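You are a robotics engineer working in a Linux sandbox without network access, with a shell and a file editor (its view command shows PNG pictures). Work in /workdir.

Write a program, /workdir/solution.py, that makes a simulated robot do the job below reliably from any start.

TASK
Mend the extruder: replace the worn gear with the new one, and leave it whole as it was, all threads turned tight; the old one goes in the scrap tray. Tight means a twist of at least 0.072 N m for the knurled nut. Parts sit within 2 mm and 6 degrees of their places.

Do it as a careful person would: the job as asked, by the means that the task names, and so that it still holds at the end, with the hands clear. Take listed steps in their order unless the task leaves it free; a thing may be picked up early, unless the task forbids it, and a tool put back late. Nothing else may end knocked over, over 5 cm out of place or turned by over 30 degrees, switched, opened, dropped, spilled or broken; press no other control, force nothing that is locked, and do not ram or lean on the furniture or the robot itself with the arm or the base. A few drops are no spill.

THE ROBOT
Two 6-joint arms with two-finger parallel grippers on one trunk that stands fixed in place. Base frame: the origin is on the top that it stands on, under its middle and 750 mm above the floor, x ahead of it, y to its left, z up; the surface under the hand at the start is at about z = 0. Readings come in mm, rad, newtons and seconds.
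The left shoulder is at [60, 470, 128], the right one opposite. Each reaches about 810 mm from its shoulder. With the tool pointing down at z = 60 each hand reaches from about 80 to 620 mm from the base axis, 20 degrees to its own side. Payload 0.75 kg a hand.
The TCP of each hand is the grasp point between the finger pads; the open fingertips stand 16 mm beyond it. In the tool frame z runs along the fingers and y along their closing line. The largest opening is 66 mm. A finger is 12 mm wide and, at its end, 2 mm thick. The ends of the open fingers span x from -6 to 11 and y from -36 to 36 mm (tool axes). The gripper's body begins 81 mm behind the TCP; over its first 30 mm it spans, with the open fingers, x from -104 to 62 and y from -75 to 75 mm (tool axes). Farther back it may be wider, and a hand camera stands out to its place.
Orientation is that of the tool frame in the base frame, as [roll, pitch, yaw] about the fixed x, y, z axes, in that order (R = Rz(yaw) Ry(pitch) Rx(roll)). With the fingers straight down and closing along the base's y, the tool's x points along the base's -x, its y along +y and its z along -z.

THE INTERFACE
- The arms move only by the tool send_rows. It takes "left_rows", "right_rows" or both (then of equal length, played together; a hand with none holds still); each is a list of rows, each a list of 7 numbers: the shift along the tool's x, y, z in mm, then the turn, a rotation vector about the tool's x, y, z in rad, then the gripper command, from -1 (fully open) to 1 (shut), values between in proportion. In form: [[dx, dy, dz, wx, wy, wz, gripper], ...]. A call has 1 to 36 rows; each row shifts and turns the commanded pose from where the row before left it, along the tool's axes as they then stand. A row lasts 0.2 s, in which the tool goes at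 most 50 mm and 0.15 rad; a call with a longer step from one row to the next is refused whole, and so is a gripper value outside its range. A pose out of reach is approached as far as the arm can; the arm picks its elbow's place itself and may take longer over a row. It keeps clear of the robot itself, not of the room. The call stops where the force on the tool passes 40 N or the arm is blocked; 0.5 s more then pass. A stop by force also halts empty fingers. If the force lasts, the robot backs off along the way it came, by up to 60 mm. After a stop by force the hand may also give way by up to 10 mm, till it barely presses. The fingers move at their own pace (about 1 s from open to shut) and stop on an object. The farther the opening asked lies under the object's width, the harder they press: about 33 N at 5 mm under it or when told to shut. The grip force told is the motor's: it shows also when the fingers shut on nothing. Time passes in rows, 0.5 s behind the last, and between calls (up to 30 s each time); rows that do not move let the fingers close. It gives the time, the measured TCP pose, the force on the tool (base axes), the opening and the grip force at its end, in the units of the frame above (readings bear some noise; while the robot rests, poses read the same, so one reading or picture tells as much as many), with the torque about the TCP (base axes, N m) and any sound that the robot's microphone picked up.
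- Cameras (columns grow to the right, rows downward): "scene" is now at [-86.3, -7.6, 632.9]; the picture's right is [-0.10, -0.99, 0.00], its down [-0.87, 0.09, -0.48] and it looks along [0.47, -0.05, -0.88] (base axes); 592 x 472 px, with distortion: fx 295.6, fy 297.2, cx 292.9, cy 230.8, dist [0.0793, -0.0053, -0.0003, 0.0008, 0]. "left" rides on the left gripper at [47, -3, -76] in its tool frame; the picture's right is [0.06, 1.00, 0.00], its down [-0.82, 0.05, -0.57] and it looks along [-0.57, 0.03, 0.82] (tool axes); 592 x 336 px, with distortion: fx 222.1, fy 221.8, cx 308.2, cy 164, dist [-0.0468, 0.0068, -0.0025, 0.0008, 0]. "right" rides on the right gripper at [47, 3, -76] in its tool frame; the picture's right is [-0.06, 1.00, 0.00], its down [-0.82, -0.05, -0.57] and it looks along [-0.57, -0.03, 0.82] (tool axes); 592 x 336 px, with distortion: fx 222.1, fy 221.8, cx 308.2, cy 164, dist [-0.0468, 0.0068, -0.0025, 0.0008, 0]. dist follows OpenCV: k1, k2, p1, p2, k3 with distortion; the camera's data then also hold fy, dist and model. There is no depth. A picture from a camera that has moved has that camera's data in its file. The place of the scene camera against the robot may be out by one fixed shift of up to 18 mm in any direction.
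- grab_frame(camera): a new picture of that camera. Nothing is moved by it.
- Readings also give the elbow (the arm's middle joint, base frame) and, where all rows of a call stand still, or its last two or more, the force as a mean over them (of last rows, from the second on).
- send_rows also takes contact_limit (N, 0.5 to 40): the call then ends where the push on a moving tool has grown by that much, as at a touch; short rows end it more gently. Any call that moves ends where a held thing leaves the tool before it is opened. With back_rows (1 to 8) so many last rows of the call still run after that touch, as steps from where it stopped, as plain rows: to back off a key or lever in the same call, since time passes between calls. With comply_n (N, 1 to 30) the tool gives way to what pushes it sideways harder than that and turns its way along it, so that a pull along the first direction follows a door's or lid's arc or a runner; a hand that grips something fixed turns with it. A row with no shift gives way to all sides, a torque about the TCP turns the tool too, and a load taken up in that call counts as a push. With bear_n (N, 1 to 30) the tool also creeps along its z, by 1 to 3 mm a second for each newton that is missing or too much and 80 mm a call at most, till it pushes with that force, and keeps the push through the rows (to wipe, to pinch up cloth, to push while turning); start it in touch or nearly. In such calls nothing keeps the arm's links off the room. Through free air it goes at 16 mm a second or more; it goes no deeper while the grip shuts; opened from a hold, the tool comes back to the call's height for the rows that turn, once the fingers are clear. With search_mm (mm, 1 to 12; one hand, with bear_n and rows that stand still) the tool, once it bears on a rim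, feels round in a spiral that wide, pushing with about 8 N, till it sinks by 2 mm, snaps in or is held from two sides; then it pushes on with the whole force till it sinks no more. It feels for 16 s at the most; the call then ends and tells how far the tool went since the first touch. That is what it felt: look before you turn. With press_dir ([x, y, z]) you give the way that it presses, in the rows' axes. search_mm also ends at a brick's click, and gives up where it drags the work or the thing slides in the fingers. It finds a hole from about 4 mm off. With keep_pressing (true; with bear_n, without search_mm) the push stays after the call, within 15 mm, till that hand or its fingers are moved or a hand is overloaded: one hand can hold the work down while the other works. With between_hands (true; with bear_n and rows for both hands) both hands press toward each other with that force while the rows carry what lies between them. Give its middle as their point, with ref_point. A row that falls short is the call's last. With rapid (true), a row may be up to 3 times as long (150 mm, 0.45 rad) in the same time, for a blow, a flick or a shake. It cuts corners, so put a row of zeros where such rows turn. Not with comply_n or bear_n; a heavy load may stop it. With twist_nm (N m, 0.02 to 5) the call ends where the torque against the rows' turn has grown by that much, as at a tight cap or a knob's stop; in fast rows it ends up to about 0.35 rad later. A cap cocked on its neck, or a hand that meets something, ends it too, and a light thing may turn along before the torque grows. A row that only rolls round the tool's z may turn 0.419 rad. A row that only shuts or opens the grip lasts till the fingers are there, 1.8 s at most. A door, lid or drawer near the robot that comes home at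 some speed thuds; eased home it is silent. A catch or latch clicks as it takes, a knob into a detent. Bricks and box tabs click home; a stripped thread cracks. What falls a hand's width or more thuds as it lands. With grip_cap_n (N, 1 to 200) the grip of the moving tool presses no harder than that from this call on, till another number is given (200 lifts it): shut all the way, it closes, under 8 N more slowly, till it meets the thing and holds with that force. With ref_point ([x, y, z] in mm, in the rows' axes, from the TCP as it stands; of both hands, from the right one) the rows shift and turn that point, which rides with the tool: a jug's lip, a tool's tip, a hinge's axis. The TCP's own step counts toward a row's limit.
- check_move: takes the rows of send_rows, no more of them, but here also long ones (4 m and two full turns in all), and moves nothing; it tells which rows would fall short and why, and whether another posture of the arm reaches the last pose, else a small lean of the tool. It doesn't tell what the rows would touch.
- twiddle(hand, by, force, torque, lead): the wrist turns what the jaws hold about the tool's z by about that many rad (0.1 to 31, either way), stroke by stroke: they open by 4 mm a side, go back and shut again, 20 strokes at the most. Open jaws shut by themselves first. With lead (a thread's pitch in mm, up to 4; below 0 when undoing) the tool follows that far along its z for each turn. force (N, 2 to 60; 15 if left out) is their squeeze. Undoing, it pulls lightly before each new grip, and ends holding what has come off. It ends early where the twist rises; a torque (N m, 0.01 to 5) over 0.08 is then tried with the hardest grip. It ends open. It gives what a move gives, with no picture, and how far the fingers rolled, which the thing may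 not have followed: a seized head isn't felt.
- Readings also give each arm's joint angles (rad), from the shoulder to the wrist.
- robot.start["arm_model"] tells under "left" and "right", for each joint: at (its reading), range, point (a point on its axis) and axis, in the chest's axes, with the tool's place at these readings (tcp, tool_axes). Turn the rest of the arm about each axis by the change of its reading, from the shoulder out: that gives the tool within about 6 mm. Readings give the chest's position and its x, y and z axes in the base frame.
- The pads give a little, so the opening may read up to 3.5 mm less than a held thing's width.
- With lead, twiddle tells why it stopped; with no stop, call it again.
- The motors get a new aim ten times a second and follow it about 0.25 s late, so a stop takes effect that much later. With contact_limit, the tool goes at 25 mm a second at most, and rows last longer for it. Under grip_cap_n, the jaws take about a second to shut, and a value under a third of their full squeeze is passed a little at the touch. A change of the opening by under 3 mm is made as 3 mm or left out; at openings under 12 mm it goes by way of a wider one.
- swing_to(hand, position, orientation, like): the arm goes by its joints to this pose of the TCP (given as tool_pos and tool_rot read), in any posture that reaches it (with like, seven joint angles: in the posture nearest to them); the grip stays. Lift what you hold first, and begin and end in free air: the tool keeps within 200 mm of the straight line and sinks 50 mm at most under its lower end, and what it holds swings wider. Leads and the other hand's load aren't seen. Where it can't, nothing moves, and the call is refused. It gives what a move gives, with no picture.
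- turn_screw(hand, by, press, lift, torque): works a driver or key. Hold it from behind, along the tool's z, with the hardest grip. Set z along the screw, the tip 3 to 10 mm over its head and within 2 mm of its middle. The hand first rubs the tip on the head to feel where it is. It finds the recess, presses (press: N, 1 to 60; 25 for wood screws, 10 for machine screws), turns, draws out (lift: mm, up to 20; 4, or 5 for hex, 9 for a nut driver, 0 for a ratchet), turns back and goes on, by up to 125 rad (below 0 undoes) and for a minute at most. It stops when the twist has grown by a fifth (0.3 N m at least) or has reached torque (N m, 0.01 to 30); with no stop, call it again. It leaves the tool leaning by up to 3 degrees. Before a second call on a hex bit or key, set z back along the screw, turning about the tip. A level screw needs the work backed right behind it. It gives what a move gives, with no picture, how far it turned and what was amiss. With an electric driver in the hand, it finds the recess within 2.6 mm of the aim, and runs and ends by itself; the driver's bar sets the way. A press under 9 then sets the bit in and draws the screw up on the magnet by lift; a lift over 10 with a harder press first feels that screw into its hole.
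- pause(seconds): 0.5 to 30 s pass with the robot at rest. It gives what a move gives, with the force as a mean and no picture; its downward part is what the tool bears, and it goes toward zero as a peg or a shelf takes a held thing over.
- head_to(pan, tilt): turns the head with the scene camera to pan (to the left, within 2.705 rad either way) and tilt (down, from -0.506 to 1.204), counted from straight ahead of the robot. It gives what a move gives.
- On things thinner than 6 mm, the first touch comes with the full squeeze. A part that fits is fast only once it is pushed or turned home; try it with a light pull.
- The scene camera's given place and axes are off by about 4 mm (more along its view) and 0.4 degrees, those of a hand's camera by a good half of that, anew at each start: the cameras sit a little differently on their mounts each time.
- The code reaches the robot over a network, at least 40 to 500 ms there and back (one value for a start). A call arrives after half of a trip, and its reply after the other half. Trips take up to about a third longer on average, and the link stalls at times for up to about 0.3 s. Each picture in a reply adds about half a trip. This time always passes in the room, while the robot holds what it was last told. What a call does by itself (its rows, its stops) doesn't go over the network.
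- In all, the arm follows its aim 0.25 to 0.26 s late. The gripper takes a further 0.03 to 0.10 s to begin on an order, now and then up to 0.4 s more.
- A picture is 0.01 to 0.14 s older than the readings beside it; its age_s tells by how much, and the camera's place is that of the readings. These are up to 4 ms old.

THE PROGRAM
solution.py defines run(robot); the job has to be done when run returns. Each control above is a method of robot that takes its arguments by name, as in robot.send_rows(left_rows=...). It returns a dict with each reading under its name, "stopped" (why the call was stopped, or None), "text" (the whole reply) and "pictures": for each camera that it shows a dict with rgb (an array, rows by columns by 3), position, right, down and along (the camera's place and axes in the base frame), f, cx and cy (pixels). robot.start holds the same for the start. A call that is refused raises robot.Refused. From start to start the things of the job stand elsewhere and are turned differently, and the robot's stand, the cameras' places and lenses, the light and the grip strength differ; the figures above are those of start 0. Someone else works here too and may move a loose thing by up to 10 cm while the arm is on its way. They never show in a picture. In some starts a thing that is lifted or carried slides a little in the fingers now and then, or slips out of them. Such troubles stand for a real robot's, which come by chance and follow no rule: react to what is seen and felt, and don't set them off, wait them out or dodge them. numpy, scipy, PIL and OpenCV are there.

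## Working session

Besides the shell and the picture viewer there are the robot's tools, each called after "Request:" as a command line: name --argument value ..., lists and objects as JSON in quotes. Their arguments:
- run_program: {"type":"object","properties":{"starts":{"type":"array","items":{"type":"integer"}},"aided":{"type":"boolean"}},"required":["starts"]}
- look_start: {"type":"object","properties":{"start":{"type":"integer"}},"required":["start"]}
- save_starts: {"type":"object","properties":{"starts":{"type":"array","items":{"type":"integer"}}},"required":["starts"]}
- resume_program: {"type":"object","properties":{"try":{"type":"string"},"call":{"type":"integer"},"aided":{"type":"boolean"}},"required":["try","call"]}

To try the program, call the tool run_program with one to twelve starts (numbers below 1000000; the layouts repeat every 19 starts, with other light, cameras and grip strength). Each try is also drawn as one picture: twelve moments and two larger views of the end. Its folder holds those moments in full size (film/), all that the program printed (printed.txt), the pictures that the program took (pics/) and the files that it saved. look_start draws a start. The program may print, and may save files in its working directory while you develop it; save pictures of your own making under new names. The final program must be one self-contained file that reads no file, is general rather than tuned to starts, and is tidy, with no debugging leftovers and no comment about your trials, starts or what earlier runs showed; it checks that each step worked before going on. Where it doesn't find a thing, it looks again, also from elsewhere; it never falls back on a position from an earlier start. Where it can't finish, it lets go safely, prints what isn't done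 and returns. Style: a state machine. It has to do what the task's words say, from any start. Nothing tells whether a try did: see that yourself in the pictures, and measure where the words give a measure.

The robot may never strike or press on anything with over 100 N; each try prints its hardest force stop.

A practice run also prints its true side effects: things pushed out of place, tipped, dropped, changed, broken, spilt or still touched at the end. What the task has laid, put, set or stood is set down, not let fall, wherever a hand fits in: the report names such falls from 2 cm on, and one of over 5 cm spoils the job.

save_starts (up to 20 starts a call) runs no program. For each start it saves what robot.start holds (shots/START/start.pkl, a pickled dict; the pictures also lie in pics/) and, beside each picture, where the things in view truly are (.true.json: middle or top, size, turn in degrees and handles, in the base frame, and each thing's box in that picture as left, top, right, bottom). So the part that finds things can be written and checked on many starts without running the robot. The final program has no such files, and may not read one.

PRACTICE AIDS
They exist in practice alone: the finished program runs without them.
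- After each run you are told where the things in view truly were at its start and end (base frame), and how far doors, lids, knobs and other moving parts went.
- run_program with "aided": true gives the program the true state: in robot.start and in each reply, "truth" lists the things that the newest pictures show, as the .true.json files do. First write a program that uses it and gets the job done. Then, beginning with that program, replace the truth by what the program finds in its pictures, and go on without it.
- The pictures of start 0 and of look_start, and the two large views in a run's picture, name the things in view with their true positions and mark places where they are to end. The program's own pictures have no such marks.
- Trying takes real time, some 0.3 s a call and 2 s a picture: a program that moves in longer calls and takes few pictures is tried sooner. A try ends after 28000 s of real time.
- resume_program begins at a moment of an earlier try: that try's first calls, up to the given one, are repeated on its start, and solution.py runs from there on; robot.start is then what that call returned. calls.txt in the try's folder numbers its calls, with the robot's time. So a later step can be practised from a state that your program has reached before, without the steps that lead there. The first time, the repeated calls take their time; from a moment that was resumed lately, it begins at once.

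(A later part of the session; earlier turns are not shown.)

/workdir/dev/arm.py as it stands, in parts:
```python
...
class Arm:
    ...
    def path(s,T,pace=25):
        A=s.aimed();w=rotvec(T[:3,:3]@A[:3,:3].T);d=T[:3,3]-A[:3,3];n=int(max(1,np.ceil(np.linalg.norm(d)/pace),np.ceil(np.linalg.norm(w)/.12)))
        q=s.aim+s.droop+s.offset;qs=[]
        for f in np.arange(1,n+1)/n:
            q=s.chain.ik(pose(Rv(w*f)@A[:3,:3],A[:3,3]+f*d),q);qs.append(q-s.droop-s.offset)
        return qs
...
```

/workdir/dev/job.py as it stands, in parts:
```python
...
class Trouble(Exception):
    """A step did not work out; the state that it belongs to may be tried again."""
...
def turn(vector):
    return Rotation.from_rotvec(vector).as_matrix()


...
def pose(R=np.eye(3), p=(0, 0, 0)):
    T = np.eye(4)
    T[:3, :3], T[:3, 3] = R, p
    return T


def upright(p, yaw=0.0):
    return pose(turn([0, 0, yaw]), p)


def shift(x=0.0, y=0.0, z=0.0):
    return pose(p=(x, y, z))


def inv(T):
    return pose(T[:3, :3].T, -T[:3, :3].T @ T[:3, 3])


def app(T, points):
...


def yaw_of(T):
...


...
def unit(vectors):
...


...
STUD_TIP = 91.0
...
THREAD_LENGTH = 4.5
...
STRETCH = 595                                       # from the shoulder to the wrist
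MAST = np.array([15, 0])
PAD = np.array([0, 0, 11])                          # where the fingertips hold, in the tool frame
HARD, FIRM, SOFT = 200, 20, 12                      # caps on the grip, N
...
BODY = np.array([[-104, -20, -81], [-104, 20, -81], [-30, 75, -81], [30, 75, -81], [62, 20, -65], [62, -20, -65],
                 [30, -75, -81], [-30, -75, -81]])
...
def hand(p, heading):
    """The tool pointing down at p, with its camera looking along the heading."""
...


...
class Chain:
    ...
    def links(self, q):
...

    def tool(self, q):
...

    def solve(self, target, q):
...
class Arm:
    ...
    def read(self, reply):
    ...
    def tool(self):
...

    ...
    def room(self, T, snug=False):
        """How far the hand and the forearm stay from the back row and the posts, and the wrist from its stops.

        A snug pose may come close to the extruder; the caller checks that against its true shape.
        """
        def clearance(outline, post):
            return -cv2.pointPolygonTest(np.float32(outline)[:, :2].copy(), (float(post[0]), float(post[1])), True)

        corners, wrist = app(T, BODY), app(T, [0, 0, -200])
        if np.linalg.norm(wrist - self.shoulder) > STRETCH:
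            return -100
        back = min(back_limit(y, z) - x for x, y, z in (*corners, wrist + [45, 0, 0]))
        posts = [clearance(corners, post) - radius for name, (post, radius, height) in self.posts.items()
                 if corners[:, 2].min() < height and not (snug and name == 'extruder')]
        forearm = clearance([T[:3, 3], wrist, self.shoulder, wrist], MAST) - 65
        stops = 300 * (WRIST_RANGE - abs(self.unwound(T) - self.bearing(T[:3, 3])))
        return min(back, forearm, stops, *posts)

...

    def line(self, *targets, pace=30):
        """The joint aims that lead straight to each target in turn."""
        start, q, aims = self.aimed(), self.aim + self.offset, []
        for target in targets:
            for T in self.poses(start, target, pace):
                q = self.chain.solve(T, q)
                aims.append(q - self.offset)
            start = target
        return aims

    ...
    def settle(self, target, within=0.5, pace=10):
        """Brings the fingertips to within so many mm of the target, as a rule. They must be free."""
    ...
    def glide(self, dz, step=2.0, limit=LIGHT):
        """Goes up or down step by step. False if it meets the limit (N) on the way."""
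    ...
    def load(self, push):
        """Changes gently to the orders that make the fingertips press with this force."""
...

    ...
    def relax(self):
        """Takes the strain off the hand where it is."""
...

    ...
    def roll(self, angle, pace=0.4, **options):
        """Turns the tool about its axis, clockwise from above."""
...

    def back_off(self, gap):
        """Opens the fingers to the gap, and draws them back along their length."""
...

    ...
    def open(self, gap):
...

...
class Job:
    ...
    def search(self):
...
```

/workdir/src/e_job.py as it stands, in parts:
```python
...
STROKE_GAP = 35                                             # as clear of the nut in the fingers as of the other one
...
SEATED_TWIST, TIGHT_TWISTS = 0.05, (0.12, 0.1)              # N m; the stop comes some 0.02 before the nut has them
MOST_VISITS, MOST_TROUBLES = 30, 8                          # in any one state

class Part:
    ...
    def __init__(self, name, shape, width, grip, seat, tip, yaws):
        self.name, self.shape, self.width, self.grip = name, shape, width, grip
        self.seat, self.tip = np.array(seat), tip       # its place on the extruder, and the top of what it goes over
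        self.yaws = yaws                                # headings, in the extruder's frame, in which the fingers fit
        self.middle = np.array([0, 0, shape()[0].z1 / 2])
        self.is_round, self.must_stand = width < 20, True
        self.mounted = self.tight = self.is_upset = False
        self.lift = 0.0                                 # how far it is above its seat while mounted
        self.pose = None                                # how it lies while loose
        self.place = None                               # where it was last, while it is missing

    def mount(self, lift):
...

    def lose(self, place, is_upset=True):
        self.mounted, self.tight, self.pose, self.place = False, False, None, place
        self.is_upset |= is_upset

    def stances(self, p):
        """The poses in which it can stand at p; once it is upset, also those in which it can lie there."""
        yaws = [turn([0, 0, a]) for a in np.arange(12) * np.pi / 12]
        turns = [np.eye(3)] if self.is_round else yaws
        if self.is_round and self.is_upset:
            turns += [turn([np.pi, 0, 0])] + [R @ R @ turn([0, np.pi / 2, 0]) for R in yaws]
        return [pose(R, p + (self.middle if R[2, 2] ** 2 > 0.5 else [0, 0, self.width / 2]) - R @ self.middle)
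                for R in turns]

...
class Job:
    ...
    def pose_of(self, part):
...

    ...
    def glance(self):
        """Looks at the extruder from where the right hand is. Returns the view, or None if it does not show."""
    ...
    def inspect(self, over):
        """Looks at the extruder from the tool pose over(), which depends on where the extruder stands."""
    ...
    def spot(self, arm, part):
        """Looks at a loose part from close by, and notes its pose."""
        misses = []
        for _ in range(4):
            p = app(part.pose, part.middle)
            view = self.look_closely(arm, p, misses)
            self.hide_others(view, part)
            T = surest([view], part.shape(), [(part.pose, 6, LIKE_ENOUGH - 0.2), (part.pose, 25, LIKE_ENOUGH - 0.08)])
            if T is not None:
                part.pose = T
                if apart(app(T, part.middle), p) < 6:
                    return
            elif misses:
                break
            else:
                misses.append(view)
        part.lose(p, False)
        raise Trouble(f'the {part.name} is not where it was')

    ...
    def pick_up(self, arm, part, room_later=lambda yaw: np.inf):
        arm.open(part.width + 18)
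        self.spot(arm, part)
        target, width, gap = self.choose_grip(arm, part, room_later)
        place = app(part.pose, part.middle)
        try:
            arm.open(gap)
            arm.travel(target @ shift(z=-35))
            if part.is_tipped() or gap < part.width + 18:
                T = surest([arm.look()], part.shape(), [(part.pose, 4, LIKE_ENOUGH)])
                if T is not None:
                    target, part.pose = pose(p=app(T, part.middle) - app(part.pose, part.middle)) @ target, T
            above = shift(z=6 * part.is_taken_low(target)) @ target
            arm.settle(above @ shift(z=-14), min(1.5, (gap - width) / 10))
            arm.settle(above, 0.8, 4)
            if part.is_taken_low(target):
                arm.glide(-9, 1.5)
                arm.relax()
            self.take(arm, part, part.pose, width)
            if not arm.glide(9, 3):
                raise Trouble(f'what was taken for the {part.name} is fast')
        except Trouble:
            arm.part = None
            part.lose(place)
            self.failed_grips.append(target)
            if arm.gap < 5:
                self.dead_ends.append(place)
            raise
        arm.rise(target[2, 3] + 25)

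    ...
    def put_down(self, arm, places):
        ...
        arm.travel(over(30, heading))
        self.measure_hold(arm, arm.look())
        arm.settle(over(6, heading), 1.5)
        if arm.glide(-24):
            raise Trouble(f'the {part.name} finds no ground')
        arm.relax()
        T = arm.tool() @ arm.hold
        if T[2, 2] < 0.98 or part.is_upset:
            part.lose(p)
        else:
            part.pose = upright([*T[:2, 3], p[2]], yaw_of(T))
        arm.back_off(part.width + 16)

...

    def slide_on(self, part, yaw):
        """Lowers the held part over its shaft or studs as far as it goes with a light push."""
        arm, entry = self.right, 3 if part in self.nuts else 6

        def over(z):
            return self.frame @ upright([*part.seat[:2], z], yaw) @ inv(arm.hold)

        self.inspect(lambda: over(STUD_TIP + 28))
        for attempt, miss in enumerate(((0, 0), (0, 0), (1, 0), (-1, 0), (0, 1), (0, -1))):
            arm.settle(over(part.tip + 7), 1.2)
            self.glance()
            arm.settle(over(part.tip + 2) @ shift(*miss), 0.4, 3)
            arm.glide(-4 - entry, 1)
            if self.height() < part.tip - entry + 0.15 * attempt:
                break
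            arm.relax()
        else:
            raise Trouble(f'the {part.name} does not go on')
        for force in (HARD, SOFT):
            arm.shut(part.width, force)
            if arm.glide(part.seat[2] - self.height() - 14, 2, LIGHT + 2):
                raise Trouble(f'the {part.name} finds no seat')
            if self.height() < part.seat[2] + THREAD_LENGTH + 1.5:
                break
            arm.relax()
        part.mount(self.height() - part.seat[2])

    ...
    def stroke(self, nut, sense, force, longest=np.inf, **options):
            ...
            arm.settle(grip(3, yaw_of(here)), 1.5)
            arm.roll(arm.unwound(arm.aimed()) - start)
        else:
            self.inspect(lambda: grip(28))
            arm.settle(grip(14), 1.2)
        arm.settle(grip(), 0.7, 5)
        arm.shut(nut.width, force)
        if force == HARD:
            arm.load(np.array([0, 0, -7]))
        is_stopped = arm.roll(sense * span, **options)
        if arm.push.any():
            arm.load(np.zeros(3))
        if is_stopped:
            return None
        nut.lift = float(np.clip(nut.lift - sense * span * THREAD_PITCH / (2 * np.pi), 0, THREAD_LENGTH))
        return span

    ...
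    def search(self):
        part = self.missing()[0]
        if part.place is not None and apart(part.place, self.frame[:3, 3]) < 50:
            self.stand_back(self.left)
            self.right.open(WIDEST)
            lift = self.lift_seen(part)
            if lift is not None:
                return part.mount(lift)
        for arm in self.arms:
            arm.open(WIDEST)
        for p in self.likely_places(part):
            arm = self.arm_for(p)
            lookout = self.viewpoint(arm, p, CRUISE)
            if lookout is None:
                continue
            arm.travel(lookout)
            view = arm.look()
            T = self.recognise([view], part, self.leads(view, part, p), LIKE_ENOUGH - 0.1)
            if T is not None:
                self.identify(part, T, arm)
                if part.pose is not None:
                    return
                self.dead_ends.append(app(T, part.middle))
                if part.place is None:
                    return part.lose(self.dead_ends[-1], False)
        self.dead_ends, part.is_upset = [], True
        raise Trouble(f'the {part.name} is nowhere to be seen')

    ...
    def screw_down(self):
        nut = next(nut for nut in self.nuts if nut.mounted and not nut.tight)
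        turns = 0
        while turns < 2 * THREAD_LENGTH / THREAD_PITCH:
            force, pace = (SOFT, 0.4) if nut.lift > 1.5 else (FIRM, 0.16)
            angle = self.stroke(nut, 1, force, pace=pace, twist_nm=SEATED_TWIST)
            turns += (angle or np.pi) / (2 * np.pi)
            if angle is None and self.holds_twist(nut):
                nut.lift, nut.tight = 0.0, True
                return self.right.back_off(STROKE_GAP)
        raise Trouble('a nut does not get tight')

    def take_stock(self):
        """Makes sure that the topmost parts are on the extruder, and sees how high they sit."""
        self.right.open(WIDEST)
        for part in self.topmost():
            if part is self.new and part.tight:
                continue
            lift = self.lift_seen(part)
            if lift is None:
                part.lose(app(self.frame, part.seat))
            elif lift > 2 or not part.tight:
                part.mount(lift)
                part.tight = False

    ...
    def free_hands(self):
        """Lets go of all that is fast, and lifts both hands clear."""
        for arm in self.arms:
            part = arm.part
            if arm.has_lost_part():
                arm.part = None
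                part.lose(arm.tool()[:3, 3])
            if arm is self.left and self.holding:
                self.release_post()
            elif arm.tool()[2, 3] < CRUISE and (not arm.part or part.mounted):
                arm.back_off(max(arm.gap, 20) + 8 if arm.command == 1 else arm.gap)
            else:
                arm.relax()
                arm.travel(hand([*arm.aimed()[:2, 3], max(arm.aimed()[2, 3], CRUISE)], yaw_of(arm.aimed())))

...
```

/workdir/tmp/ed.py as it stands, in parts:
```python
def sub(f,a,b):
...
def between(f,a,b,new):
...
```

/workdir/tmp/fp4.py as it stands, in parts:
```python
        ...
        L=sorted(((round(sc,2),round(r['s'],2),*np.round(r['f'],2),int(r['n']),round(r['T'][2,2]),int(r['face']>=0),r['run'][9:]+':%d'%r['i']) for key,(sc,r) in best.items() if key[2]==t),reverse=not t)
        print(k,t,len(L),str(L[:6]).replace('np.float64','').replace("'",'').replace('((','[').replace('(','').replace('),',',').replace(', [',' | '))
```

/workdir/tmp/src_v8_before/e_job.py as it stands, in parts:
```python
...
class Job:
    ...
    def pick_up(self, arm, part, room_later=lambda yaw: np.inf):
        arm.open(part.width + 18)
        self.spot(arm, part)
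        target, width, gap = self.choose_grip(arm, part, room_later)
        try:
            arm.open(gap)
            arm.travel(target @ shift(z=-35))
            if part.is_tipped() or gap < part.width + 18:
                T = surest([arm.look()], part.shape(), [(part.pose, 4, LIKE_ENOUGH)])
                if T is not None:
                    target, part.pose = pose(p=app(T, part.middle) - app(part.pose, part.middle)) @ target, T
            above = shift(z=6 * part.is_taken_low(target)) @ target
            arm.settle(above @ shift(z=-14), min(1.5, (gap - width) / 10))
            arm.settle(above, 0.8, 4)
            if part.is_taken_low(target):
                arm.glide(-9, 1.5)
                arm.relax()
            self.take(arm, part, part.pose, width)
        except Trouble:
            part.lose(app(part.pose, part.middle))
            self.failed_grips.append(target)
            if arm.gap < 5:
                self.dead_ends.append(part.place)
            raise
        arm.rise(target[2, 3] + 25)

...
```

```bash
cd /workdir; cat > tmp/hh.py <<'EOF'
import glob,re,sys,numpy as np
out=[]
for d in sorted(sum((glob.glob(f'/workdir/runs/{a}_*') for a in sys.argv[1:]),[])):
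    try:L=open(d+'/say.txt').read().split('\n')
    except:continue
    st=None;seq=[]
    for l in L:
        m=re.search(r'STATE (\w+)',l)
        if m:
            if seq:out.append((st,d.split('/')[-1],seq))
            st=m[1];seq=[]
        m=re.search(r'hold v\d+ \S+ \[(.*?)\]',l)
        if m:h=float(m[1].split()[2])
        m=re.search(r'glance v\d+ \S+ \S+ \[(.*?)\]',l)
        if m:fz=float(m[1].split()[2])
        m=re.search(r'glide (\S+) (\w+) lag .* z (\S+) Fz',l)
        if m and st in('fit_nut','fit_gear','fit_cover') and float(m[1])<0 and float(m[3])>60:seq.append((m[1] in('-7','-10'),m[2][0],round(float(m[3])-h-fz,1)))
for s in ('fit_nut','fit_gear','fit_cover'):
    O=[o for o in out if o[0]==s]
    print(s,len(O))
    ok=np.array([[x[2] for x in o[2] if x[0]][-1] for o in O if any(x[0] for x in o[2])]);print(' last entry',np.percentile(ok,[0,5,25,50,75,95,100]))
    print(' rejected',sorted(x[2] for o in O for x in [x for x in o[2] if x[0]][:-1]))
    print(' final',np.percentile([o[2][-1][2] for o in O],[0,5,25,50,75,95,100]))
EOF
python3 tmp/hh.py 036 037 038 039 040 041 042 043 044 050
python3 - <<'EOF'
import pickle,sys,numpy as np;sys.path.insert(0,'/workdir/dev')
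import job,glob
j=pickle.load(open(glob.glob('/workdir/runs/050_start123/ck_974*')[0],'rb'));a=j.right
T,P,A=a.chain.links(a.q);print(np.round(P,1),np.round(T[:3,3],1));print([round(float(np.linalg.norm(P[i+1]-P[i])),1) for i in range(5)],np.linalg.norm(T[:3,3]-P[4]))
for r in (555,560,565,570,575):
    try:q=a.chain.solve(job.hand([60,-470+r,135],1.57),a.q);print(r,np.round(q,2),np.linalg.norm(a.chain.links(q)[1][4]-a.shoulder))
    except Exception as e:print(r,e)
EOF
grep -n "STATE\|Trouble" runs/050_start118/say.txt | grep -A3 -B3 "fit_cover: " | grep -o "STATE [a-z_]*\|('extruder cover'[^)]*)\|Trouble.*"; grep -h "put .*cover" runs/050_start118/say.txt | grep -o "('extruder cover'[^)]*)" | head -3
```

```text
[[  59.8 -469.9   79.9]
 [  59.8 -469.9  127.9]
 [  92.7 -189.1  244.7]
 [ 116.     8.8  261.6]
 [ 127.6  107.8  270. ]
 [ 123.7  101.9  165.5]] [120.2  96.6  70.7]
[48.0, 305.8, 200.1, 100.0, 104.7] 199.72212819298363
555 [ 1.57  0.81  0.62 -0.    1.71 -0.  ] 592.2796431058902
560 [ 1.57  0.85  0.54 -0.    1.75 -0.  ] 596.967431984181
565 [ 1.57  0.91  0.43 -0.    1.8  -0.  ] 601.6601109082995
570 a pose is out of reach
575 a pose is out of reach
STATE fit_gear
('extruder cover', [156.0, -155.0, 5.0], -149.0, 0)
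STATE press_gear
('extruder cover', [156.0, -155.0, 5.0], -149.0, 0)
STATE fit_cover
('extruder cover', [156.0, -155.0, 5.0], -149.0, 0)
Trouble in fit_cover: the cover is not where it was
STATE recover
('extruder cover', [84.0, -119.0, 5.0], -147.0, 0)
STATE search
('extruder cover', [84.0, -119.0, 5.0], -147.0, 0)
STATE fit_cover
('extruder cover', [84.0, -119.0, 5.0], -147.0, 0)
('extruder cover', [48.0, -234.0, 77.0], -87.0, 0)
('extruder cover', [48.0, -234.0, 77.0], -85.0, 0)
('extruder cover', [156.0, -155.0, 5.0], -149.0, 0)Traceback (most recent call last):
  File "/workdir/tmp/hh.py", line 17, in <module>
    if m and st in('fit_nut','fit_gear','fit_cover') and float(m[1])<0 and float(m[3])>60:seq.append((m[1] in('-7','-10'),m[2][0],round(float(m[3])-h-fz,1)))
                                                                                                                                                      ^^
NameError: name 'fz' is not defined
```

```bash
cd /workdir; awk -F'[][ ]' '($2>=372 && $2<=560) || ($2>=836 && $2<=930)' runs/050_start117/say.txt | sed 's/np.float64//g' | grep -v "load \|glance\| like \| lift " | sed -E "s/\('extruder cover'[^)]*\),? ?//; s/knurled //g; s/\.0,/,/g; s/\.0\]/]/g" | cut -c1-215
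```

```text
[375 527s]  glide 6 True lag [0.2  0.43 0.58] z 114.3 Fz [-1.6, -1.9, -1.1, -3.1]
[376 528s]  glide -0.1 True lag [0.4  0.63 0.81] z 114.4 Fz [0.6]
[378 533s] STOPPED stopped in row 16 (right hand): the held thing left the tool; the commanded pose is now the measured one
[379 535s] Trouble in take_off_nut: the nut has slipped out
[379 535s] STATE recover [('extruder', [252, -206, 46], -86, 0), ('new gear', [197, 61, 13], -77, 0), ('nut', [209, -246, 9], -16, 90), ('nut', [184, -100, 7], -129, 0)]
[388 544s] STATE search [('extruder', [252, -206, 46], -86, 0), ('new gear', [197, 61, 13], -77, 0), ('nut', [209, -246, 9], -16, 90), ('nut', [184, -100, 7], -129, 0)]
[392 552s]  places [[201, -243], [192, 60], [213, 123], [124, -235], [207, -262], [199, -152], [297, -255], [288, -145], [282, 63], [282, 152], [284, 169], [282, 130]]
[395 555s]  recognise ['v51'] nut (array([ 205.74, -244.78,    7.88]), array([0.28, 0.96, 0.  ]), [(1.04)])
[404 572s]  recognise ['v52', 'v53', 'v54'] nut (array([ 205.49, -243.96,    7.34]), array([0.21, 0.98, 0.  ]), [(0.98), (1.15), (0.84)])
[404 572s] STATE rescue [('extruder', [252, -206, 46], -86, 0), ('new gear', [197, 61, 13], -77, 0), ('nut', [209, -246, 9], -16, 90), ('nut', [184, -100, 7], -129, 0)]
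[410 581s]  spot v55 3 nut [ 205.93 -244.16    7.11] [0.23 0.97 0.  ] 1.06
[410 581s]  grip [ 196.59 -241.94   14.55] z [ 0.  0. -1.] ((14.3), (21.3)) ease -43 righting [0.   1.57] [('nut', [209, -246, 9], -16, 90), ('nut', [184, -100, 7], -129, 0)]
[415 590s] Trouble in rescue: the right hand does not get to its place
[415 590s] STATE recover [('extruder', [252, -206, 46], -86, 0), ('new gear', [197, 61, 13], -77, 0), ('nut', [209, -246, 9], -16, 90), ('nut', [184, -100, 7], -129, 0)]
[424 598s] STATE search [('extruder', [252, -206, 46], -86, 0), ('new gear', [197, 61, 13], -77, 0), ('nut', [209, -246, 9], -16, 90), ('nut', [184, -100, 7], -129, 0)]
[428 606s]  places [[201, -243], [192, 60], [213, 123], [205, -244], [207, -262], [199, -152], [297, -256], [289, -146], [283, 61], [284, 166], [281, 154], [282, 139]]
[431 609s]  recognise ['v58'] nut (array([ 205.63, -244.44,    7.74]), array([0.28, 0.96, 0.  ]), [(1.04)])
[440 626s]  recognise ['v59', 'v60', 'v61'] nut (array([ 205.6 , -244.51,    7.28]), array([0.27, 0.96, 0.  ]), [(1.05), (1.03), (0.89)])
[440 626s] STATE rescue [('extruder', [252, -206, 46], -86, 0), ('new gear', [197, 61, 13], -77, 0), ('nut', [209, -246, 9], -16, 90), ('nut', [184, -100, 7], -129, 0)]
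[446 635s]  spot v62 3 nut [ 206.08 -244.52    7.08] [0.24 0.97 0.  ] 1.01
[446 635s]  grip [ 196.76 -242.23   14.52] z [ 0.  0. -1.] ((14.3), (21.3)) ease -44 righting [0.   1.57] [('nut', [209, -246, 9], -16, 90), ('nut', [184, -100, 7], -129, 0)]
[452 645s] Trouble in rescue: the right hand does not get to its place
[452 645s] STATE recover [('extruder', [252, -206, 46], -86, 0), ('new gear', [197, 61, 13], -77, 0), ('nut', [209, -246, 9], -16, 90), ('nut', [184, -100, 7], -129, 0)]
[461 654s] STATE search [('extruder', [252, -206, 46], -86, 0), ('new gear', [197, 61, 13], -77, 0), ('nut', [209, -246, 9], -16, 90), ('nut', [184, -100, 7], -129, 0)]
[465 661s]  places [[201, -243], [192, 60], [213, 123], [206, -244], [207, -262], [199, -153], [296, -256], [289, -146], [282, 63], [282, 152], [284, 169], [282, 137]]
[468 664s]  recognise ['v65'] nut (array([ 205.64, -244.42,    7.76]), array([0.27, 0.96, 0.  ]), [(1.04)])
[477 681s]  recognise ['v66', 'v67', 'v68'] nut (array([ 205.75, -244.42,    7.15]), array([0.25, 0.97, 0.  ]), [(1.04), (1.06), (0.77)])
[477 681s] STATE rescue [('extruder', [252, -206, 46], -86, 0), ('new gear', [197, 61, 13], -77, 0), ('nut', [209, -246, 9], -16, 90), ('nut', [184, -100, 7], -129, 0)]
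[483 690s]  spot v69 3 nut [ 205.86 -244.32    6.38] [0.27 0.96 0.  ] 1.02
[483 690s]  grip [ 204.88 -247.78   13.82] z [ 0.  0. -1.] (18, 25) ease -43 righting [-0.   -1.57] [('nut', [209, -246, 9], -16, 90), ('nut', [184, -100, 7], -129, 0)]
[490 702s]  settle 3 [-0.31  0.1   0.02] [-0.   -0.03  0.2 ]
[491 704s] Trouble in rescue: the right hand does not get to its place
[491 704s] STATE recover [('extruder', [252, -206, 46], -86, 0), ('new gear', [197, 61, 13], -77, 0), ('nut', [209, -246, 9], -16, 90), ('nut', [184, -100, 7], -129, 0)]
[500 713s] STATE search [('extruder', [252, -206, 46], -86, 0), ('new gear', [197, 61, 13], -77, 0), ('nut', [209, -246, 9], -16, 90), ('nut', [184, -100, 7], -129, 0)]
[504 721s]  places [[201, -243], [192, 60], [213, 123], [205, -244], [206, -262], [296, -256], [199, -152], [288, -146], [281, 154], [282, 63], [284, 169], [195, -235]]
[507 724s]  recognise ['v72'] nut (array([ 205.83, -244.71,    8.1 ]), array([0.28, 0.96, 0.  ]), [(1.02)])
[516 741s]  recognise ['v73', 'v74', 'v75'] nut (array([ 205.96, -244.46,    7.58]), array([0.2 , 0.98, 0.  ]), [(1.04), (1.01), (0.83)])
[516 741s] STATE rescue [('extruder', [252, -206, 46], -86, 0), ('new gear', [197, 61, 13], -77, 0), ('nut', [209, -246, 9], -16, 90), ('nut', [184, -100, 7], -129, 0)]
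[522 750s]  spot v76 3 nut [ 205.73 -244.03    6.31] [0.28 0.96 0.  ] 1.12
[522 750s]  grip [ 196.53 -241.32   13.75] z [ 0.  0. -1.] ((14.3), (21.3)) ease -45 righting [0.   1.57] [('nut', [209, -246, 9], -16, 90), ('nut', [184, -100, 7], -129, 0)]
[528 760s] Trouble in rescue: the right hand does not get to its place
[528 760s] STATE recover [('extruder', [252, -206, 46], -86, 0), ('new gear', [197, 61, 13], -77, 0), ('nut', [209, -246, 9], -16, 90), ('nut', [184, -100, 7], -129, 0)]
[538 770s] STATE search [('extruder', [252, -206, 46], -86, 0), ('new gear', [197, 61, 13], -77, 0), ('nut', [209, -246, 9], -16, 90), ('nut', [184, -100, 7], -129, 0)]
[542 777s]  places [[201, -243], [192, 60], [213, 123], [205, -244], [207, -262], [199, -152], [296, -256], [289, -146], [282, 152], [284, 169], [282, 63], [186, 53]]
[545 780s]  recognise ['v79'] nut (array([ 207.08, -243.43,    9.79]), array([-1. , -0.1,  0. ]), [(0.9)])
[554 797s]  recognise ['v80', 'v81', 'v82'] nut (array([ 205.5 , -244.74,    8.4 ]), array([0.27, 0.96, 0.  ]), [(1.14), (1.11), (0.84)])
[554 797s] STATE rescue [('extruder', [252, -206, 46], -86, 0), ('new gear', [197, 61, 13], -77, 0), ('nut', [209, -246, 9], -16, 90), ('nut', [184, -100, 7], -129, 0)]
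[560 806s]  spot v83 3 nut [ 206.01 -244.4     9.64] [0.14 0.99 0.  ] 0.96
[560 806s]  grip [ 196.5  -243.09   17.08] z [ 0.  0. -1.] ((14.3), (21.3)) ease -41 righting [0.   1.57] [('nut', [209, -246, 9], -16, 90), ('nut', [184, -100, 7], -129, 0)]
[836 1200s]  settle 3 [-0.26 -0.14 -1.34] [-0.06  0.04  0.13]
[837 1202s]  shut 16.7
[840 1204s]  glide 9 True lag [-0.33  0.35  1.18] z 37.8 Fz [-2.4, -2.6, -2.8]
[842 1208s] STOPPED stopped in row 6 (right hand): the held thing left the tool; the commanded pose is now the measured one
[843 1209s] Trouble in fit_gear: the new gear has slipped out
[843 1209s] STATE recover [('extruder', [253, -210, 46], -101, 0), ('new gear', [187, 33, 15], -80, 71), ('nut', [124, -120, 7], -65, 0), ('nut', [184, -100, 7], -129, 0), ('worn gear', [208, 264, 13], 179, 0)]
[852 1219s] STATE search [('extruder', [253, -210, 46], -101, 0), ('new gear', [187, 33, 15], -80, 71), ('nut', [124, -120, 7], -65, 0), ('nut', [184, -100, 7], -129, 0), ('worn gear', [208, 264, 13], 179, 0)]
[856 1224s]  places [[183, 30], [213, 123], [300, -183], [225, -258], [205, 9], [215, -145], [303, -162], [194, -254], [283, -270], [189, 34], [183, 30], [213, 123]]
[859 1228s]  recognise ['v111'] new gear (array([198.79,  38.93,   9.01]), array([-0., -0., -1.]), [(0.86)])
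[868 1245s]  recognise ['v112', 'v113', 'v114'] new gear (array([191.72,  35.35,   6.27]), array([ 0.98,  0.18, -0.  ]), [(0.71), (0.78), (0.21)])
[868 1245s] STATE rescue [('extruder', [253, -210, 46], -101, 0), ('new gear', [187, 33, 15], -80, 71), ('nut', [124, -120, 7], -65, 0), ('nut', [184, -100, 7], -129, 0), ('worn gear', [208, 264, 13], 179, 0)]
[883 1270s]  spot v118 12 new gear [193.05  35.22   5.94] [-0.99 -0.16  0.  ] 0.97
[883 1270s]  grip [189.49  34.64  12.87] z [ 0.  0. -1.] (18, 36) ease 42 righting [0.   1.57] [('new gear', [187, 33, 15], -80, 71)]
[889 1278s]  settle 2 [-1.23 -0.53 -0.26] [ 0.13 -0.18  0.11]
[890 1280s] Trouble in rescue: the left hand does not get to its place
[890 1280s] STATE recover [('extruder', [253, -210, 46], -101, 0), ('new gear', [188, 32, 15], -80, 71), ('nut', [124, -120, 7], -65, 0), ('nut', [184, -100, 7], -129, 0), ('worn gear', [208, 264, 13], 179, 0)]
[900 1294s] STATE search [('extruder', [253, -210, 46], -101, 0), ('new gear', [188, 31, 15], -80, 71), ('nut', [124, -120, 7], -65, 0), ('nut', [184, -100, 7], -129, 0), ('worn gear', [208, 264, 13], 179, 0)]
[904 1298s]  places [[183, 30], [210, -27], [264, -18], [213, 123], [193, 35], [215, -145], [303, -162], [195, -253], [283, -270], [186, 32], [199, 30], [183, 30]]
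[907 1303s]  recognise ['v121'] new gear (array([198.81,  35.41,   8.93]), array([ 0.98,  0.18, -0.  ]), [(0.89)])
[916 1319s]  recognise ['v122', 'v123', 'v124'] new gear None
[920 1332s]  recognise ['v125'] new gear (array([184.05,  33.38,   9.47]), array([-0.97,  0.25, -0.  ]), [(1.02)])
[930 1353s]  recognise ['v126', 'v127', 'v128'] new gear (array([194.69,  34.44,   8.72]), array([ 0.98,  0.21, -0.  ]), [(0.73), (0.82), (0.38)])
[930 1353s] STATE rescue [('extruder', [253, -210, 46], -101, 0), ('new gear', [188, 31, 15], -80, 71), ('nut', [124, -120, 7], -65, 0), ('nut', [184, -100, 7], -129, 0), ('worn gear', [208, 264, 13], 179, 0)]
```

```bash
cd /workdir; sed -i 's/    st=None;seq=\[\]/    st=None;seq=[];h=fz=np.nan/' tmp/hh.py; python3 tmp/hh.py 040 041 042 043 044 050
```

```text
fit_nut 87
 last entry [84.8  85.46 86.   86.4  86.8  87.57 93.2 ]
 rejected [88.0, 88.2, 88.2, 88.2, 88.3, 88.4, 88.4, 88.5, 88.6, 88.8, 88.9, 88.9, 88.9, 88.9, 89.0, 89.0, 89.0, 89.0, 89.1, 89.1, 89.1, 89.2, 89.3, 89.3, 89.3, 89.3, 89.3, 89.5, 89.6, 89.6, 89.6, 89.7, 89.8, 89.8, 89.9, 89.9, 90.0, 90.0, 90.2, 90.2, 90.3, 90.4, 91.0, 91.6, 91.9, 92.3, 92.4]
 final [84.6  85.2  85.9  86.3  86.75 87.57 93.2 ]
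fit_gear 46
 last entry [72.    72.575 73.8   75.8   76.3   76.9   77.8  ]
 rejected [76.8, 77.5, 77.5, 78.2, 78.8, 79.1, 79.6, 79.8, 79.9, 80.1, 80.1, 80.4]
 final [52.4   52.7   53.825 54.5   55.175 57.15  76.1  ]
fit_cover 45
 last entry [80.8  81.14 83.   85.9  86.2  86.68 87.4 ]
 rejected []
 final [71.8 72.  72.4 72.6 72.8 73.3 73.6]
```

```bash
cd /workdir; cat > tmp/hh2.py <<'EOF'
import glob,re,sys,numpy as np
for d in sorted(sum((glob.glob(f'/workdir/runs/{a}_*') for a in sys.argv[1:]),[])):
    try:L=open(d+'/say.txt').read().split('\n')
    except:continue
    st=None;seq=[];h=fz=np.nan;res=[]
    for l in L:
        m=re.search(r'STATE (\w+)',l)
        if m:
            if seq and st=='fit_nut':res.append(seq)
            st=m[1];seq=[];f0=None
        m=re.search(r'hold v\d+ \S+ \[(.*?)\] \[(.*?)\]',l)
        if m:h=float(m[1].split()[2]);pitch=float(m[2].split()[1])
        m=re.search(r'glance v\d+ \S+ \S+ \[(.*?)\]',l)
        if m:
            f=np.array(m[1].split(),float);fz=f[2]
            if seq and f0 is not None:seq.append('d%.1f'%np.hypot(*(f-f0)[:2]))
            f0=f
        m=re.search(r'glide (\S+) (\w+) lag .* z (\S+) Fz',l)
        if m and st=='fit_nut' and float(m[1])<0 and float(m[3])>60:seq.append(('%.1f(%.1f,%.0f)' if m[1]=='-7' else 'F%.1f')%((float(m[3])-h-fz,h,pitch) if m[1]=='-7' else float(m[3])-h-fz))
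    if any(len(s)>2 for s in res):print(d.split('/')[-1],' || '.join(' '.join(s) for s in res))
EOF
python3 tmp/hh2.py 041 042 043 044 050; grep -h "offsets" runs/050_start123/say.txt; grep "glance" runs/050_start123/say.txt | awk '{print $9}' | tr -d ']' | tr '\n' ' '
```

```text
041_start55 89.9(20.0,-1) d0.2 87.2(20.0,-0) F87.0 || 86.8(20.8,-0) F86.8
041_start56 90.0(21.4,0) d0.2 89.2(21.6,0) d0.4 90.0(21.5,0) d0.2 86.6(21.2,1) F86.6 || 85.6(21.6,-0) F85.5
041_start58 89.6(21.5,-1) d0.1 87.0(21.4,-1) F86.9
042_start50 86.8(20.6,-0) F86.7 || 89.0(21.7,-0) d0.2 86.4(21.5,-0) F86.4
042_start54 88.6(21.2,1) d0.5 86.3(20.9,1) F86.2 || 88.4(22.3,-1) d0.2 85.8(22.0,-0) F85.0
042_start61 90.3(21.6,-1) d0.4 91.6(21.6,-0) d0.3 91.0(21.7,-1) d0.3 87.2(21.5,-1) F87.1 || 87.9(21.1,0) F87.9
042_start64 86.2(22.2,-1) F86.2 || 89.0(21.4,-0) d0.4 89.1(21.8,-1) d0.3 89.9(21.7,-1) d0.2 85.7(21.5,-1) F85.7
043_start65 86.8(20.9,-1) F86.7 || 90.2(20.3,-1) d0.3 86.6(20.3,-1) F86.5
043_start67 86.4(18.2,-0) F86.3 || 89.3(19.8,-0) d0.3 86.5(19.3,-0) F86.5
043_start70 88.2(19.3,-2) d0.5 87.5(19.5,-3) F87.4 || 87.4(20.3,-1) F87.3
043_start73 85.2(20.8,0) F85.2 || 88.8(20.2,1) d0.1 88.5(20.3,1) d0.1 89.1(20.3,1) d0.1 85.0(20.5,1) F85.0
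043_start74 88.9(21.5,1) d0.3 86.1(21.4,1) F86.1 || 84.9(23.1,-0) F84.6
044_start77 85.4(20.4,0) F85.4 || 88.9(22.3,-0) d0.2 85.8(22.4,-0) F85.8
044_start80 87.1(22.2,-2) F87.1 || 88.0(21.3,-2) d3.7 88.3(21.0,-2) d2.4 89.3(20.1,-2) d0.0 92.4(20.9,-1) d7.1 89.0(20.5,2) d1.6 93.2(20.4,3) || 87.6(20.5,-2) F87.6
044_start82 89.6(21.1,-1) d0.2 86.5(21.1,-1) F86.5 || 89.1(20.6,-0) d0.2 89.5(20.6,-1) d0.2 89.8(20.8,-1) d0.3 85.6(20.7,-1) F85.5
044_start83 85.9(21.9,-0) F85.9 || 89.6(21.4,-0) d0.3 86.2(21.5,-0) F86.2
044_start85 89.3(22.2,-0) d0.2 86.5(22.1,0) F86.5
044_start86 89.8(19.6,0) d0.3 86.2(19.9,-0) F86.2 || 89.7(20.9,-0) d0.4 85.9(21.5,-1) F85.9
044_start87 89.3(20.4,-1) d0.1 88.9(20.4,-0) d0.2 85.6(20.6,-1) F85.6 || 85.9(22.7,-1) F85.9
050_start117 89.3(22.9,1) d0.5 87.2(22.8,2) F86.0 || 85.9(22.4,1) F85.9
050_start120 86.7(20.2,-0) F86.7 || 90.2(20.4,-1) d0.4 88.2(20.3,-1) d0.4 87.1(20.4,-1) F87.1
050_start123 90.4(19.3,-2) d0.4 87.7(18.8,-1) F87.6 || 88.4(19.9,-0) d3.5 88.2(20.1,-3) d2.0 88.9(19.6,-5) d4.5 91.9(19.8,-6) d0.2 92.3(19.4,-5) d0.3 89.1(19.0,-5)
050_start74 89.0(20.5,1) d0.3 85.7(20.7,1) F85.7 || 86.1(22.4,0) F86.1
[30 49s]  offsets [-0.73 -0.12  0.1   2.26  1.11 -1.26] eye [ 47.29   2.25 -76.72] T [  79.52 -139.3    -0.01] -94.8
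[56 90s]  offsets [ 0.55  0.38 -0.45 -0.4   0.07 -0.17] eye [ 50.98  -4.23 -78.23] T [219.53 170.    -0.01] 111.4
-139.55 -139.54 -139.94 -140.98 -140.88 -140.92 -140.83 -140.96 -140.95 -140.57 -140.84 -140.88 -140.99 -140.76 -140.92 -140.75 -140.49 -140.77 -139.8 -139.71 -139.76 -139.56 -139.59 -139.8 -139.57 -139.51 -140.4 -139.75 -137.89 -138.5 -138.12 -137.6 -137.8 -138.78 -138.7 -140.52 -140.38 -140.37 -140.73 -141.54 -142.06 -142.76 -142.62 -143.61 -143.5 -143.7 -143.95 -143.67 -147.16 -149. -153.48 -153.54 -153.42 -153.86 
```

```bash
cd /workdir; cat > tmp/tw.py <<'EOF'
import glob,pickle,sys,re,numpy as np
for d in sorted(glob.glob(f'/workdir/runs/{sys.argv[1]}_*')):
    C=pickle.load(open(d+'/calls.pkl','rb'));print(d.split('/')[-1])
    for i,(n,k,kw,r) in enumerate(C):
        if k=='send_rows' and 'twist_nm' in kw and (r['stopped'] or kw['twist_nm']>0.06):
            p=C[i-1][3];t=np.degrees(r['right_joint angles'][6]-p['right_joint angles'][6])
            print('  %d tw%.2f turned %4.0f M0 %.2f M %.2f F%s %s'%(n,kw['twist_nm'],t,p['right_moment'][2],r['right_moment'][2],r['right_contact_force'],'' if r['stopped'] else 'NOSTOP'))
    for l in open(d+'/say.txt'):
        if 'PROBE' in l:
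            v=eval(l.split('deg)')[1]);print('   probe',l.split()[0],'free %.3f'%np.mean(eval(re.search(r'free (\[.*?\])',l)[1])),'M',[a[0] for a in v],'deg',[int(a[2]) for a in v])
EOF
python3 tmp/tw.py 050; python3 - <<'EOF'
import pickle
C=pickle.load(open('/workdir/runs/050_start55/calls.pkl','rb'))
print([r['stopped'] for n,k,kw,r in C if r.get('stopped')][-1])
EOF
```

```text
050_start117
  1393 tw0.05 turned   96 M0 -0.03 M -0.14 F[-0.8, 1.2, 0.1] 
  1407 tw0.12 turned   17 M0 -0.07 M -0.16 F[0.2, 1.1, -0.1] 
  1419 tw0.12 turned    8 M0 0.03 M -0.14 F[1.0, 0.9, 0.3] 
  1547 tw0.05 turned   12 M0 0.05 M -0.12 F[0.9, 1.3, 2.0] 
  1560 tw0.12 turned   27 M0 -0.07 M -0.24 F[0.4, -0.8, -0.1] 
  1574 tw0.12 turned    3 M0 -0.04 M -0.19 F[-0.6, -1.1, 0.8] 
   probe [1630 free 0.035 M [0.06, 0.1, 0.1, 0.13, 0.16, 0.18, 0.17, 0.18, 0.21] deg [0, 1, 2, 3, 3, 5, 7, 8, 10]
   probe [1669 free 0.045 M [0.14, 0.2, 0.19, 0.23, 0.21, 0.24, 0.23, 0.2, 0.15] deg [0, 0, 1, 2, 3, 5, 6, 7, 8]
050_start118
  747 tw0.05 turned   53 M0 -0.01 M -0.13 F[-0.7, -0.2, 2.4] 
  762 tw0.12 turned   37 M0 -0.05 M -0.19 F[-0.4, -0.9, 0.9] 
  775 tw0.12 turned    6 M0 -0.02 M -0.14 F[-0.1, -0.8, 0.1] 
  893 tw0.05 turned   18 M0 -0.06 M -0.10 F[-0.4, -0.3, 1.3] 
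  907 tw0.12 turned   14 M0 -0.04 M -0.20 F[-1.1, -0.1, 2.9] 
  921 tw0.12 turned    9 M0 0.02 M -0.08 F[-0.4, -0.3, 0.6] 
   probe [980 free 0.030 M [0.12, 0.16, 0.14, 0.15, 0.13, 0.17, 0.16, 0.17, 0.18] deg [1, 1, 2, 2, 3, 6, 7, 8, 10]
   probe [1019 free 0.040 M [0.16, 0.16, 0.23, 0.19, 0.2, 0.26, 0.22, 0.23, 0.27] deg [0, 1, 2, 2, 4, 5, 7, 8, 9]
050_start120
  697 tw0.05 turned  280 M0 0.03 M -0.15 F[-1.0, -0.6, 0.6] 
  710 tw0.12 turned   42 M0 0.07 M -0.19 F[-0.4, 0.3, 0.4] 
  721 tw0.12 turned    1 M0 0.03 M -0.16 F[-1.2, 0.9, -0.5] 
  848 tw0.05 turned  246 M0 -0.04 M -0.08 F[-1.3, 0.9, 0.2] 
  861 tw0.12 turned   60 M0 0.06 M -0.17 F[-0.6, 0.3, -0.8] 
  873 tw0.12 turned    3 M0 -0.04 M -0.22 F[-0.1, -1.8, -0.4] 
   probe [931 free 0.033 M [0.21, 0.16, 0.21, 0.19, 0.23, 0.24, 0.25, 0.27, 0.05] deg [1, 1, 2, 3, 4, 5, 6, 7, 9]
   probe [973 free 0.050 M [0.14, 0.13, 0.16, 0.12, 0.13, 0.12, 0.12, 0.12, 0.13] deg [0, 1, 2, 3, 4, 5, 7, 8, 10]
050_start123
  823 tw0.05 turned  285 M0 0.06 M -0.15 F[-1.3, -0.2, 1.6] 
  839 tw0.12 turned    5 M0 -0.01 M -0.19 F[0.0, -0.8, 0.6] 
  852 tw0.12 turned    2 M0 0.00 M -0.19 F[-0.3, -0.2, -0.2] 
050_start55
  667 tw0.05 turned  270 M0 -0.01 M -0.14 F[-0.3, -0.2, -0.9] 
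  684 tw0.12 turned    7 M0 0.01 M -0.15 F[-0.3, -1.7, 1.1] 
  695 tw0.12 turned    3 M0 -0.03 M -0.19 F[-1.3, -1.7, 0.6] 
  805 tw0.05 turned  207 M0 0.06 M -0.12 F[-0.3, -0.4, 1.8] 
  818 tw0.12 turned    3 M0 0.00 M -0.21 F[-1.0, -0.3, 2.4] 
  830 tw0.12 turned    2 M0 -0.06 M -0.20 F[0.1, 0.7, 1.0] 
   probe [883 free 0.050 M [0.12, 0.19, 0.18, 0.15, 0.15, 0.19, 0.12, 0.22, 0.23] deg [0, 0, 0, 0, 1, 1, 1, 3, 4]
   probe [921 free 0.043 M [0.14, 0.23, 0.19, 0.24, 0.23, 0.27, 0.28, 0.34, 0.3] deg [0, 0, 1, 1, 2, 3, 4, 5, 6]
050_start74
  723 tw0.05 turned   36 M0 -0.01 M -0.07 F[-0.8, -0.6, 0.9] 
  740 tw0.12 turned   51 M0 0.02 M -0.10 F[-1.3, -1.6, 0.6] 
  753 tw0.12 turned    3 M0 -0.10 M -0.17 F[-1.5, -1.2, 0.9] 
  866 tw0.05 turned  316 M0 -0.03 M -0.03 F[-0.2, 0.6, 1.1] 
  881 tw0.12 turned   30 M0 0.03 M -0.18 F[0.6, 0.6, 1.1] 
  897 tw0.12 turned    4 M0 -0.04 M -0.18 F[0.3, -0.1, 0.8] 
   probe [954 free 0.060 M [0.14, 0.14, 0.16, 0.2, 0.18, 0.16, 0.2, 0.2, 0.23] deg [0, 1, 2, 3, 4, 5, 8, 9, 10]
   probe [995 free 0.025 M [0.15, 0.21, 0.19, 0.2, 0.23, 0.07, 0.2, 0.2, 0.21] deg [0, 1, 1, 2, 3, 4, 6, 7, 8]
stopped in row 3 (right hand): the torque grew by the amount asked; the commanded pose is now the measured one
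```

```bash
cd /workdir/tmp; cat > e101.py <<'EOF'
from ed import *
# (A) feel the tip
between('e', "    def slide_on(self, part, yaw):", "        for force in (HARD, SOFT):", '''    def slide_on(self, part, yaw):
        """Lowers the held part over its shaft or studs as far as it goes with a light push.

        A nut sinks only a few mm, so it first feels with its rim how high the stud's tip is.
        """
        arm, entry = self.right, 2.6 if part in self.nuts else 6

        def over(z):
            return self.frame @ upright([*part.seat[:2], z], yaw) @ inv(arm.hold)

        def lower(aside, tip, within=0.4):
            arm.settle(over(part.tip + 7), 1.2)
            self.glance()
            arm.settle(over(tip + 2) @ shift(*aside), within, 3)
            arm.glide(-5 - entry, 1)
            height = self.height()
            arm.relax()
            return height

        self.inspect(lambda: over(STUD_TIP + 28))
        tip = lower((0, 5), part.tip + 1, 0.8) if part in self.nuts else part.tip
        if all(lower(aside, tip) > tip - entry for aside in ((0, 0), (0, 0), (1, 0), (-1, 0), (0, 1), (0, -1))):
            raise Trouble(f'the {part.name} does not go on')
''')
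sub('e', "            if self.height() < part.seat[2] + THREAD_LENGTH + 1.5:\n", "            if self.height() - tip < part.seat[2] - part.tip + THREAD_LENGTH + 1.5:\n")
# (B) reach
sub('d', "PAD = np.array([0, 0, 11]) ", "WRIST = np.array([0, 0, -200])\nPAD = np.array([0, 0, 11]) ")
sub('d', "app(T, BODY), app(T, [0, 0, -200])", "app(T, BODY), app(T, WRIST)")
sub('d', '''    def line(self, *targets, pace=30):
''', '''    def drawn_in(self, T):
        """T, moved level toward the shoulder as far as it takes to keep the elbow bent."""
        x, y, z = app(T, WRIST) - self.shoulder
        excess = max(np.hypot(x, y) - np.sqrt((STRETCH + 5) ** 2 - z ** 2), 0)
        return pose(p=-excess * unit(np.array([x, y, 0]))) @ T

    def line(self, *targets, pace=30):
''')
sub('d', "                q = self.chain.solve(T, q)\n", "                q = self.chain.solve(self.drawn_in(T), q)\n")
# (D) which way round
sub('e', "        self.place = None                               # where it was last, while it is missing\n",
         "        self.place, self.yaw = None, 0.0                # where and how it was last, while it is missing\n")
sub('e', '''    def lose(self, place, is_upset=True):
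        self.mounted, self.tight, self.pose, self.place = False, False, None, place
''', '''    def lose(self, T, is_upset=True):
        self.mounted, self.tight, self.pose = False, False, None
        self.place, self.yaw = app(T, self.middle), yaw_of(T)
''')
sub('e', "yaws = [turn([0, 0, a]) for a in np.arange(12) * np.pi / 12]", "yaws = [turn([0, 0, self.yaw + a]) for a in np.arange(-6, 6) * np.pi / 12]")
sub('e', "        part.lose(p, False)\n", "        part.lose(part.pose, False)\n")
sub('e', "        place = app(part.pose, part.middle)\n        try:", "        before = part.pose\n        try:")
sub('e', "            part.lose(place)\n", "            part.lose(before)\n")
sub('e', "                self.dead_ends.append(place)\n", "                self.dead_ends.append(part.place)\n")
sub('e', "            part.lose(p)\n", "            part.lose(upright(p, yaw_of(T)))\n")
sub('e', "return part.lose(self.dead_ends[-1], False)", "return part.lose(T, False)")
sub('e', "part.lose(app(self.frame, part.seat))", "part.lose(self.pose_of(part))")
sub('e', "part.lose(arm.tool()[:3, 3])", "part.lose(arm.tool() @ arm.hold)")
# (E) nip
sub('e', "            arm.load(np.array([0, 0, -7]))\n", "            arm.load(STEADYING)\n")
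sub('e', "MOST_VISITS, MOST_TROUBLES", "NIP = 0.2                                                   # a last turn, since a stop turns the nut back a little\nSTEADYING = np.array([0, 0, -7])                            # the push that keeps the extruder from turning along\nMOST_VISITS, MOST_TROUBLES")
sub('e', '''        nut = next(nut for nut in self.nuts if nut.mounted and not nut.tight)
''', '''        arm, nut = self.right, next(nut for nut in self.nuts if nut.mounted and not nut.tight)
''')
sub('e', '''                nut.lift, nut.tight = 0.0, True
                return self.right.back_off(STROKE_GAP)
''', '''                arm.load(STEADYING)
                arm.roll(NIP, 0.06)
                nut.lift, nut.tight = 0.0, True
                return arm.back_off(STROKE_GAP)
''')
EOF
python3 e101.py; cd ..; sh dev/build.sh; python3 tmp/smoke.py; grep -n "\.lose(" src/e_job.py; grep -n "def slide_on" -A36 src/e_job.py; sed -n 1,14p src/e_job.py
```

```text
undefined set()
attrs set()
unused {'run', '__init__'}
long lines []
339:        part.lose(part.pose, False)
498:            part.lose(before)
551:            part.lose(upright(p, yaw_of(T)))
840:                    return part.lose(T, False)
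968:                part.lose(self.pose_of(part))
988:                part.lose(arm.tool() @ arm.hold)
597:    def slide_on(self, part, yaw):
598-        """Lowers the held part over its shaft or studs as far as it goes with a light push.
599-
600-        A nut sinks only a few mm, so it first feels with its rim how high the stud's tip is.
601-        """
602-        arm, entry = self.right, 2.6 if part in self.nuts else 6
603-
604-        def over(z):
605-            return self.frame @ upright([*part.seat[:2], z], yaw) @ inv(arm.hold)
606-
607-        def lower(aside, tip, within=0.4):
608-            arm.settle(over(part.tip + 7), 1.2)
609-            self.glance()
610-            arm.settle(over(tip + 2) @ shift(*aside), within, 3)
611-            arm.glide(-5 - entry, 1)
612-            height = self.height()
613-            arm.relax()
614-            return height
615-
616-        self.inspect(lambda: over(STUD_TIP + 28))
617-        tip = lower((0, 5), part.tip + 1, 0.8) if part in self.nuts else part.tip
618-        if all(lower(aside, tip) > tip - entry for aside in ((0, 0), (0, 0), (1, 0), (-1, 0), (0, 1), (0, -1))):
619-            raise Trouble(f'the {part.name} does not go on')
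620-        for force in (HARD, SOFT):
621-            arm.shut(part.width, force)
622-            if arm.glide(part.seat[2] - self.height() - 14, 2, LIGHT + 2):
623-                raise Trouble(f'the {part.name} finds no seat')
624-            if self.height() - tip < part.seat[2] - part.tip + THREAD_LENGTH + 1.5:
625-                break
626-            arm.relax()
627-        part.mount(self.height() - part.seat[2])
628-
629-    def press(self, part, most):
630-        """Presses on the part with the fingertips astride the shaft, until it snaps in or the force is reached."""
631-        arm, yaw = self.right, self.best_yaw(self.new)
632-
633-        def astride(up):
# ---------------------------------------------------------------- the job

GOOD_FIT, FAIR_FIT = 0.65, 0.55                             # shares of a model's edges that the picture bears out
LIKE_ENOUGH = 0.8                                           # the likeness at which a small part counts as seen
HOLD_SPREAD = np.array([0.004, 0.04, 0.004, 3, 0.4, 2])     # how a part may lie in the fingers, in the tool's axes
SEAT_SPREAD = np.array([0.003, 0.003, 0.003, 0.2, 0.2, 3])  # and how on its shaft or studs
POST_GRIP = 66                                              # the height at which the left hand holds a post
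POST_LEAN = np.radians(70)
STROKE_GAP = 35                                             # as clear of the nut in the fingers as of the other one
DRAG = 0.12                                                 # how far the extruder turns along with the tightening
SEATED_TWIST, TIGHT_TWISTS = 0.05, (0.12, 0.1)              # N m; the stop comes some 0.02 before the nut has them
NIP = 0.2                                                   # a last turn, since a stop turns the nut back a little
STEADYING = np.array([0, 0, -7])                            # the push that keeps the extruder from turning along
MOST_VISITS, MOST_TROUBLES = 30, 8                          # in any one state
```

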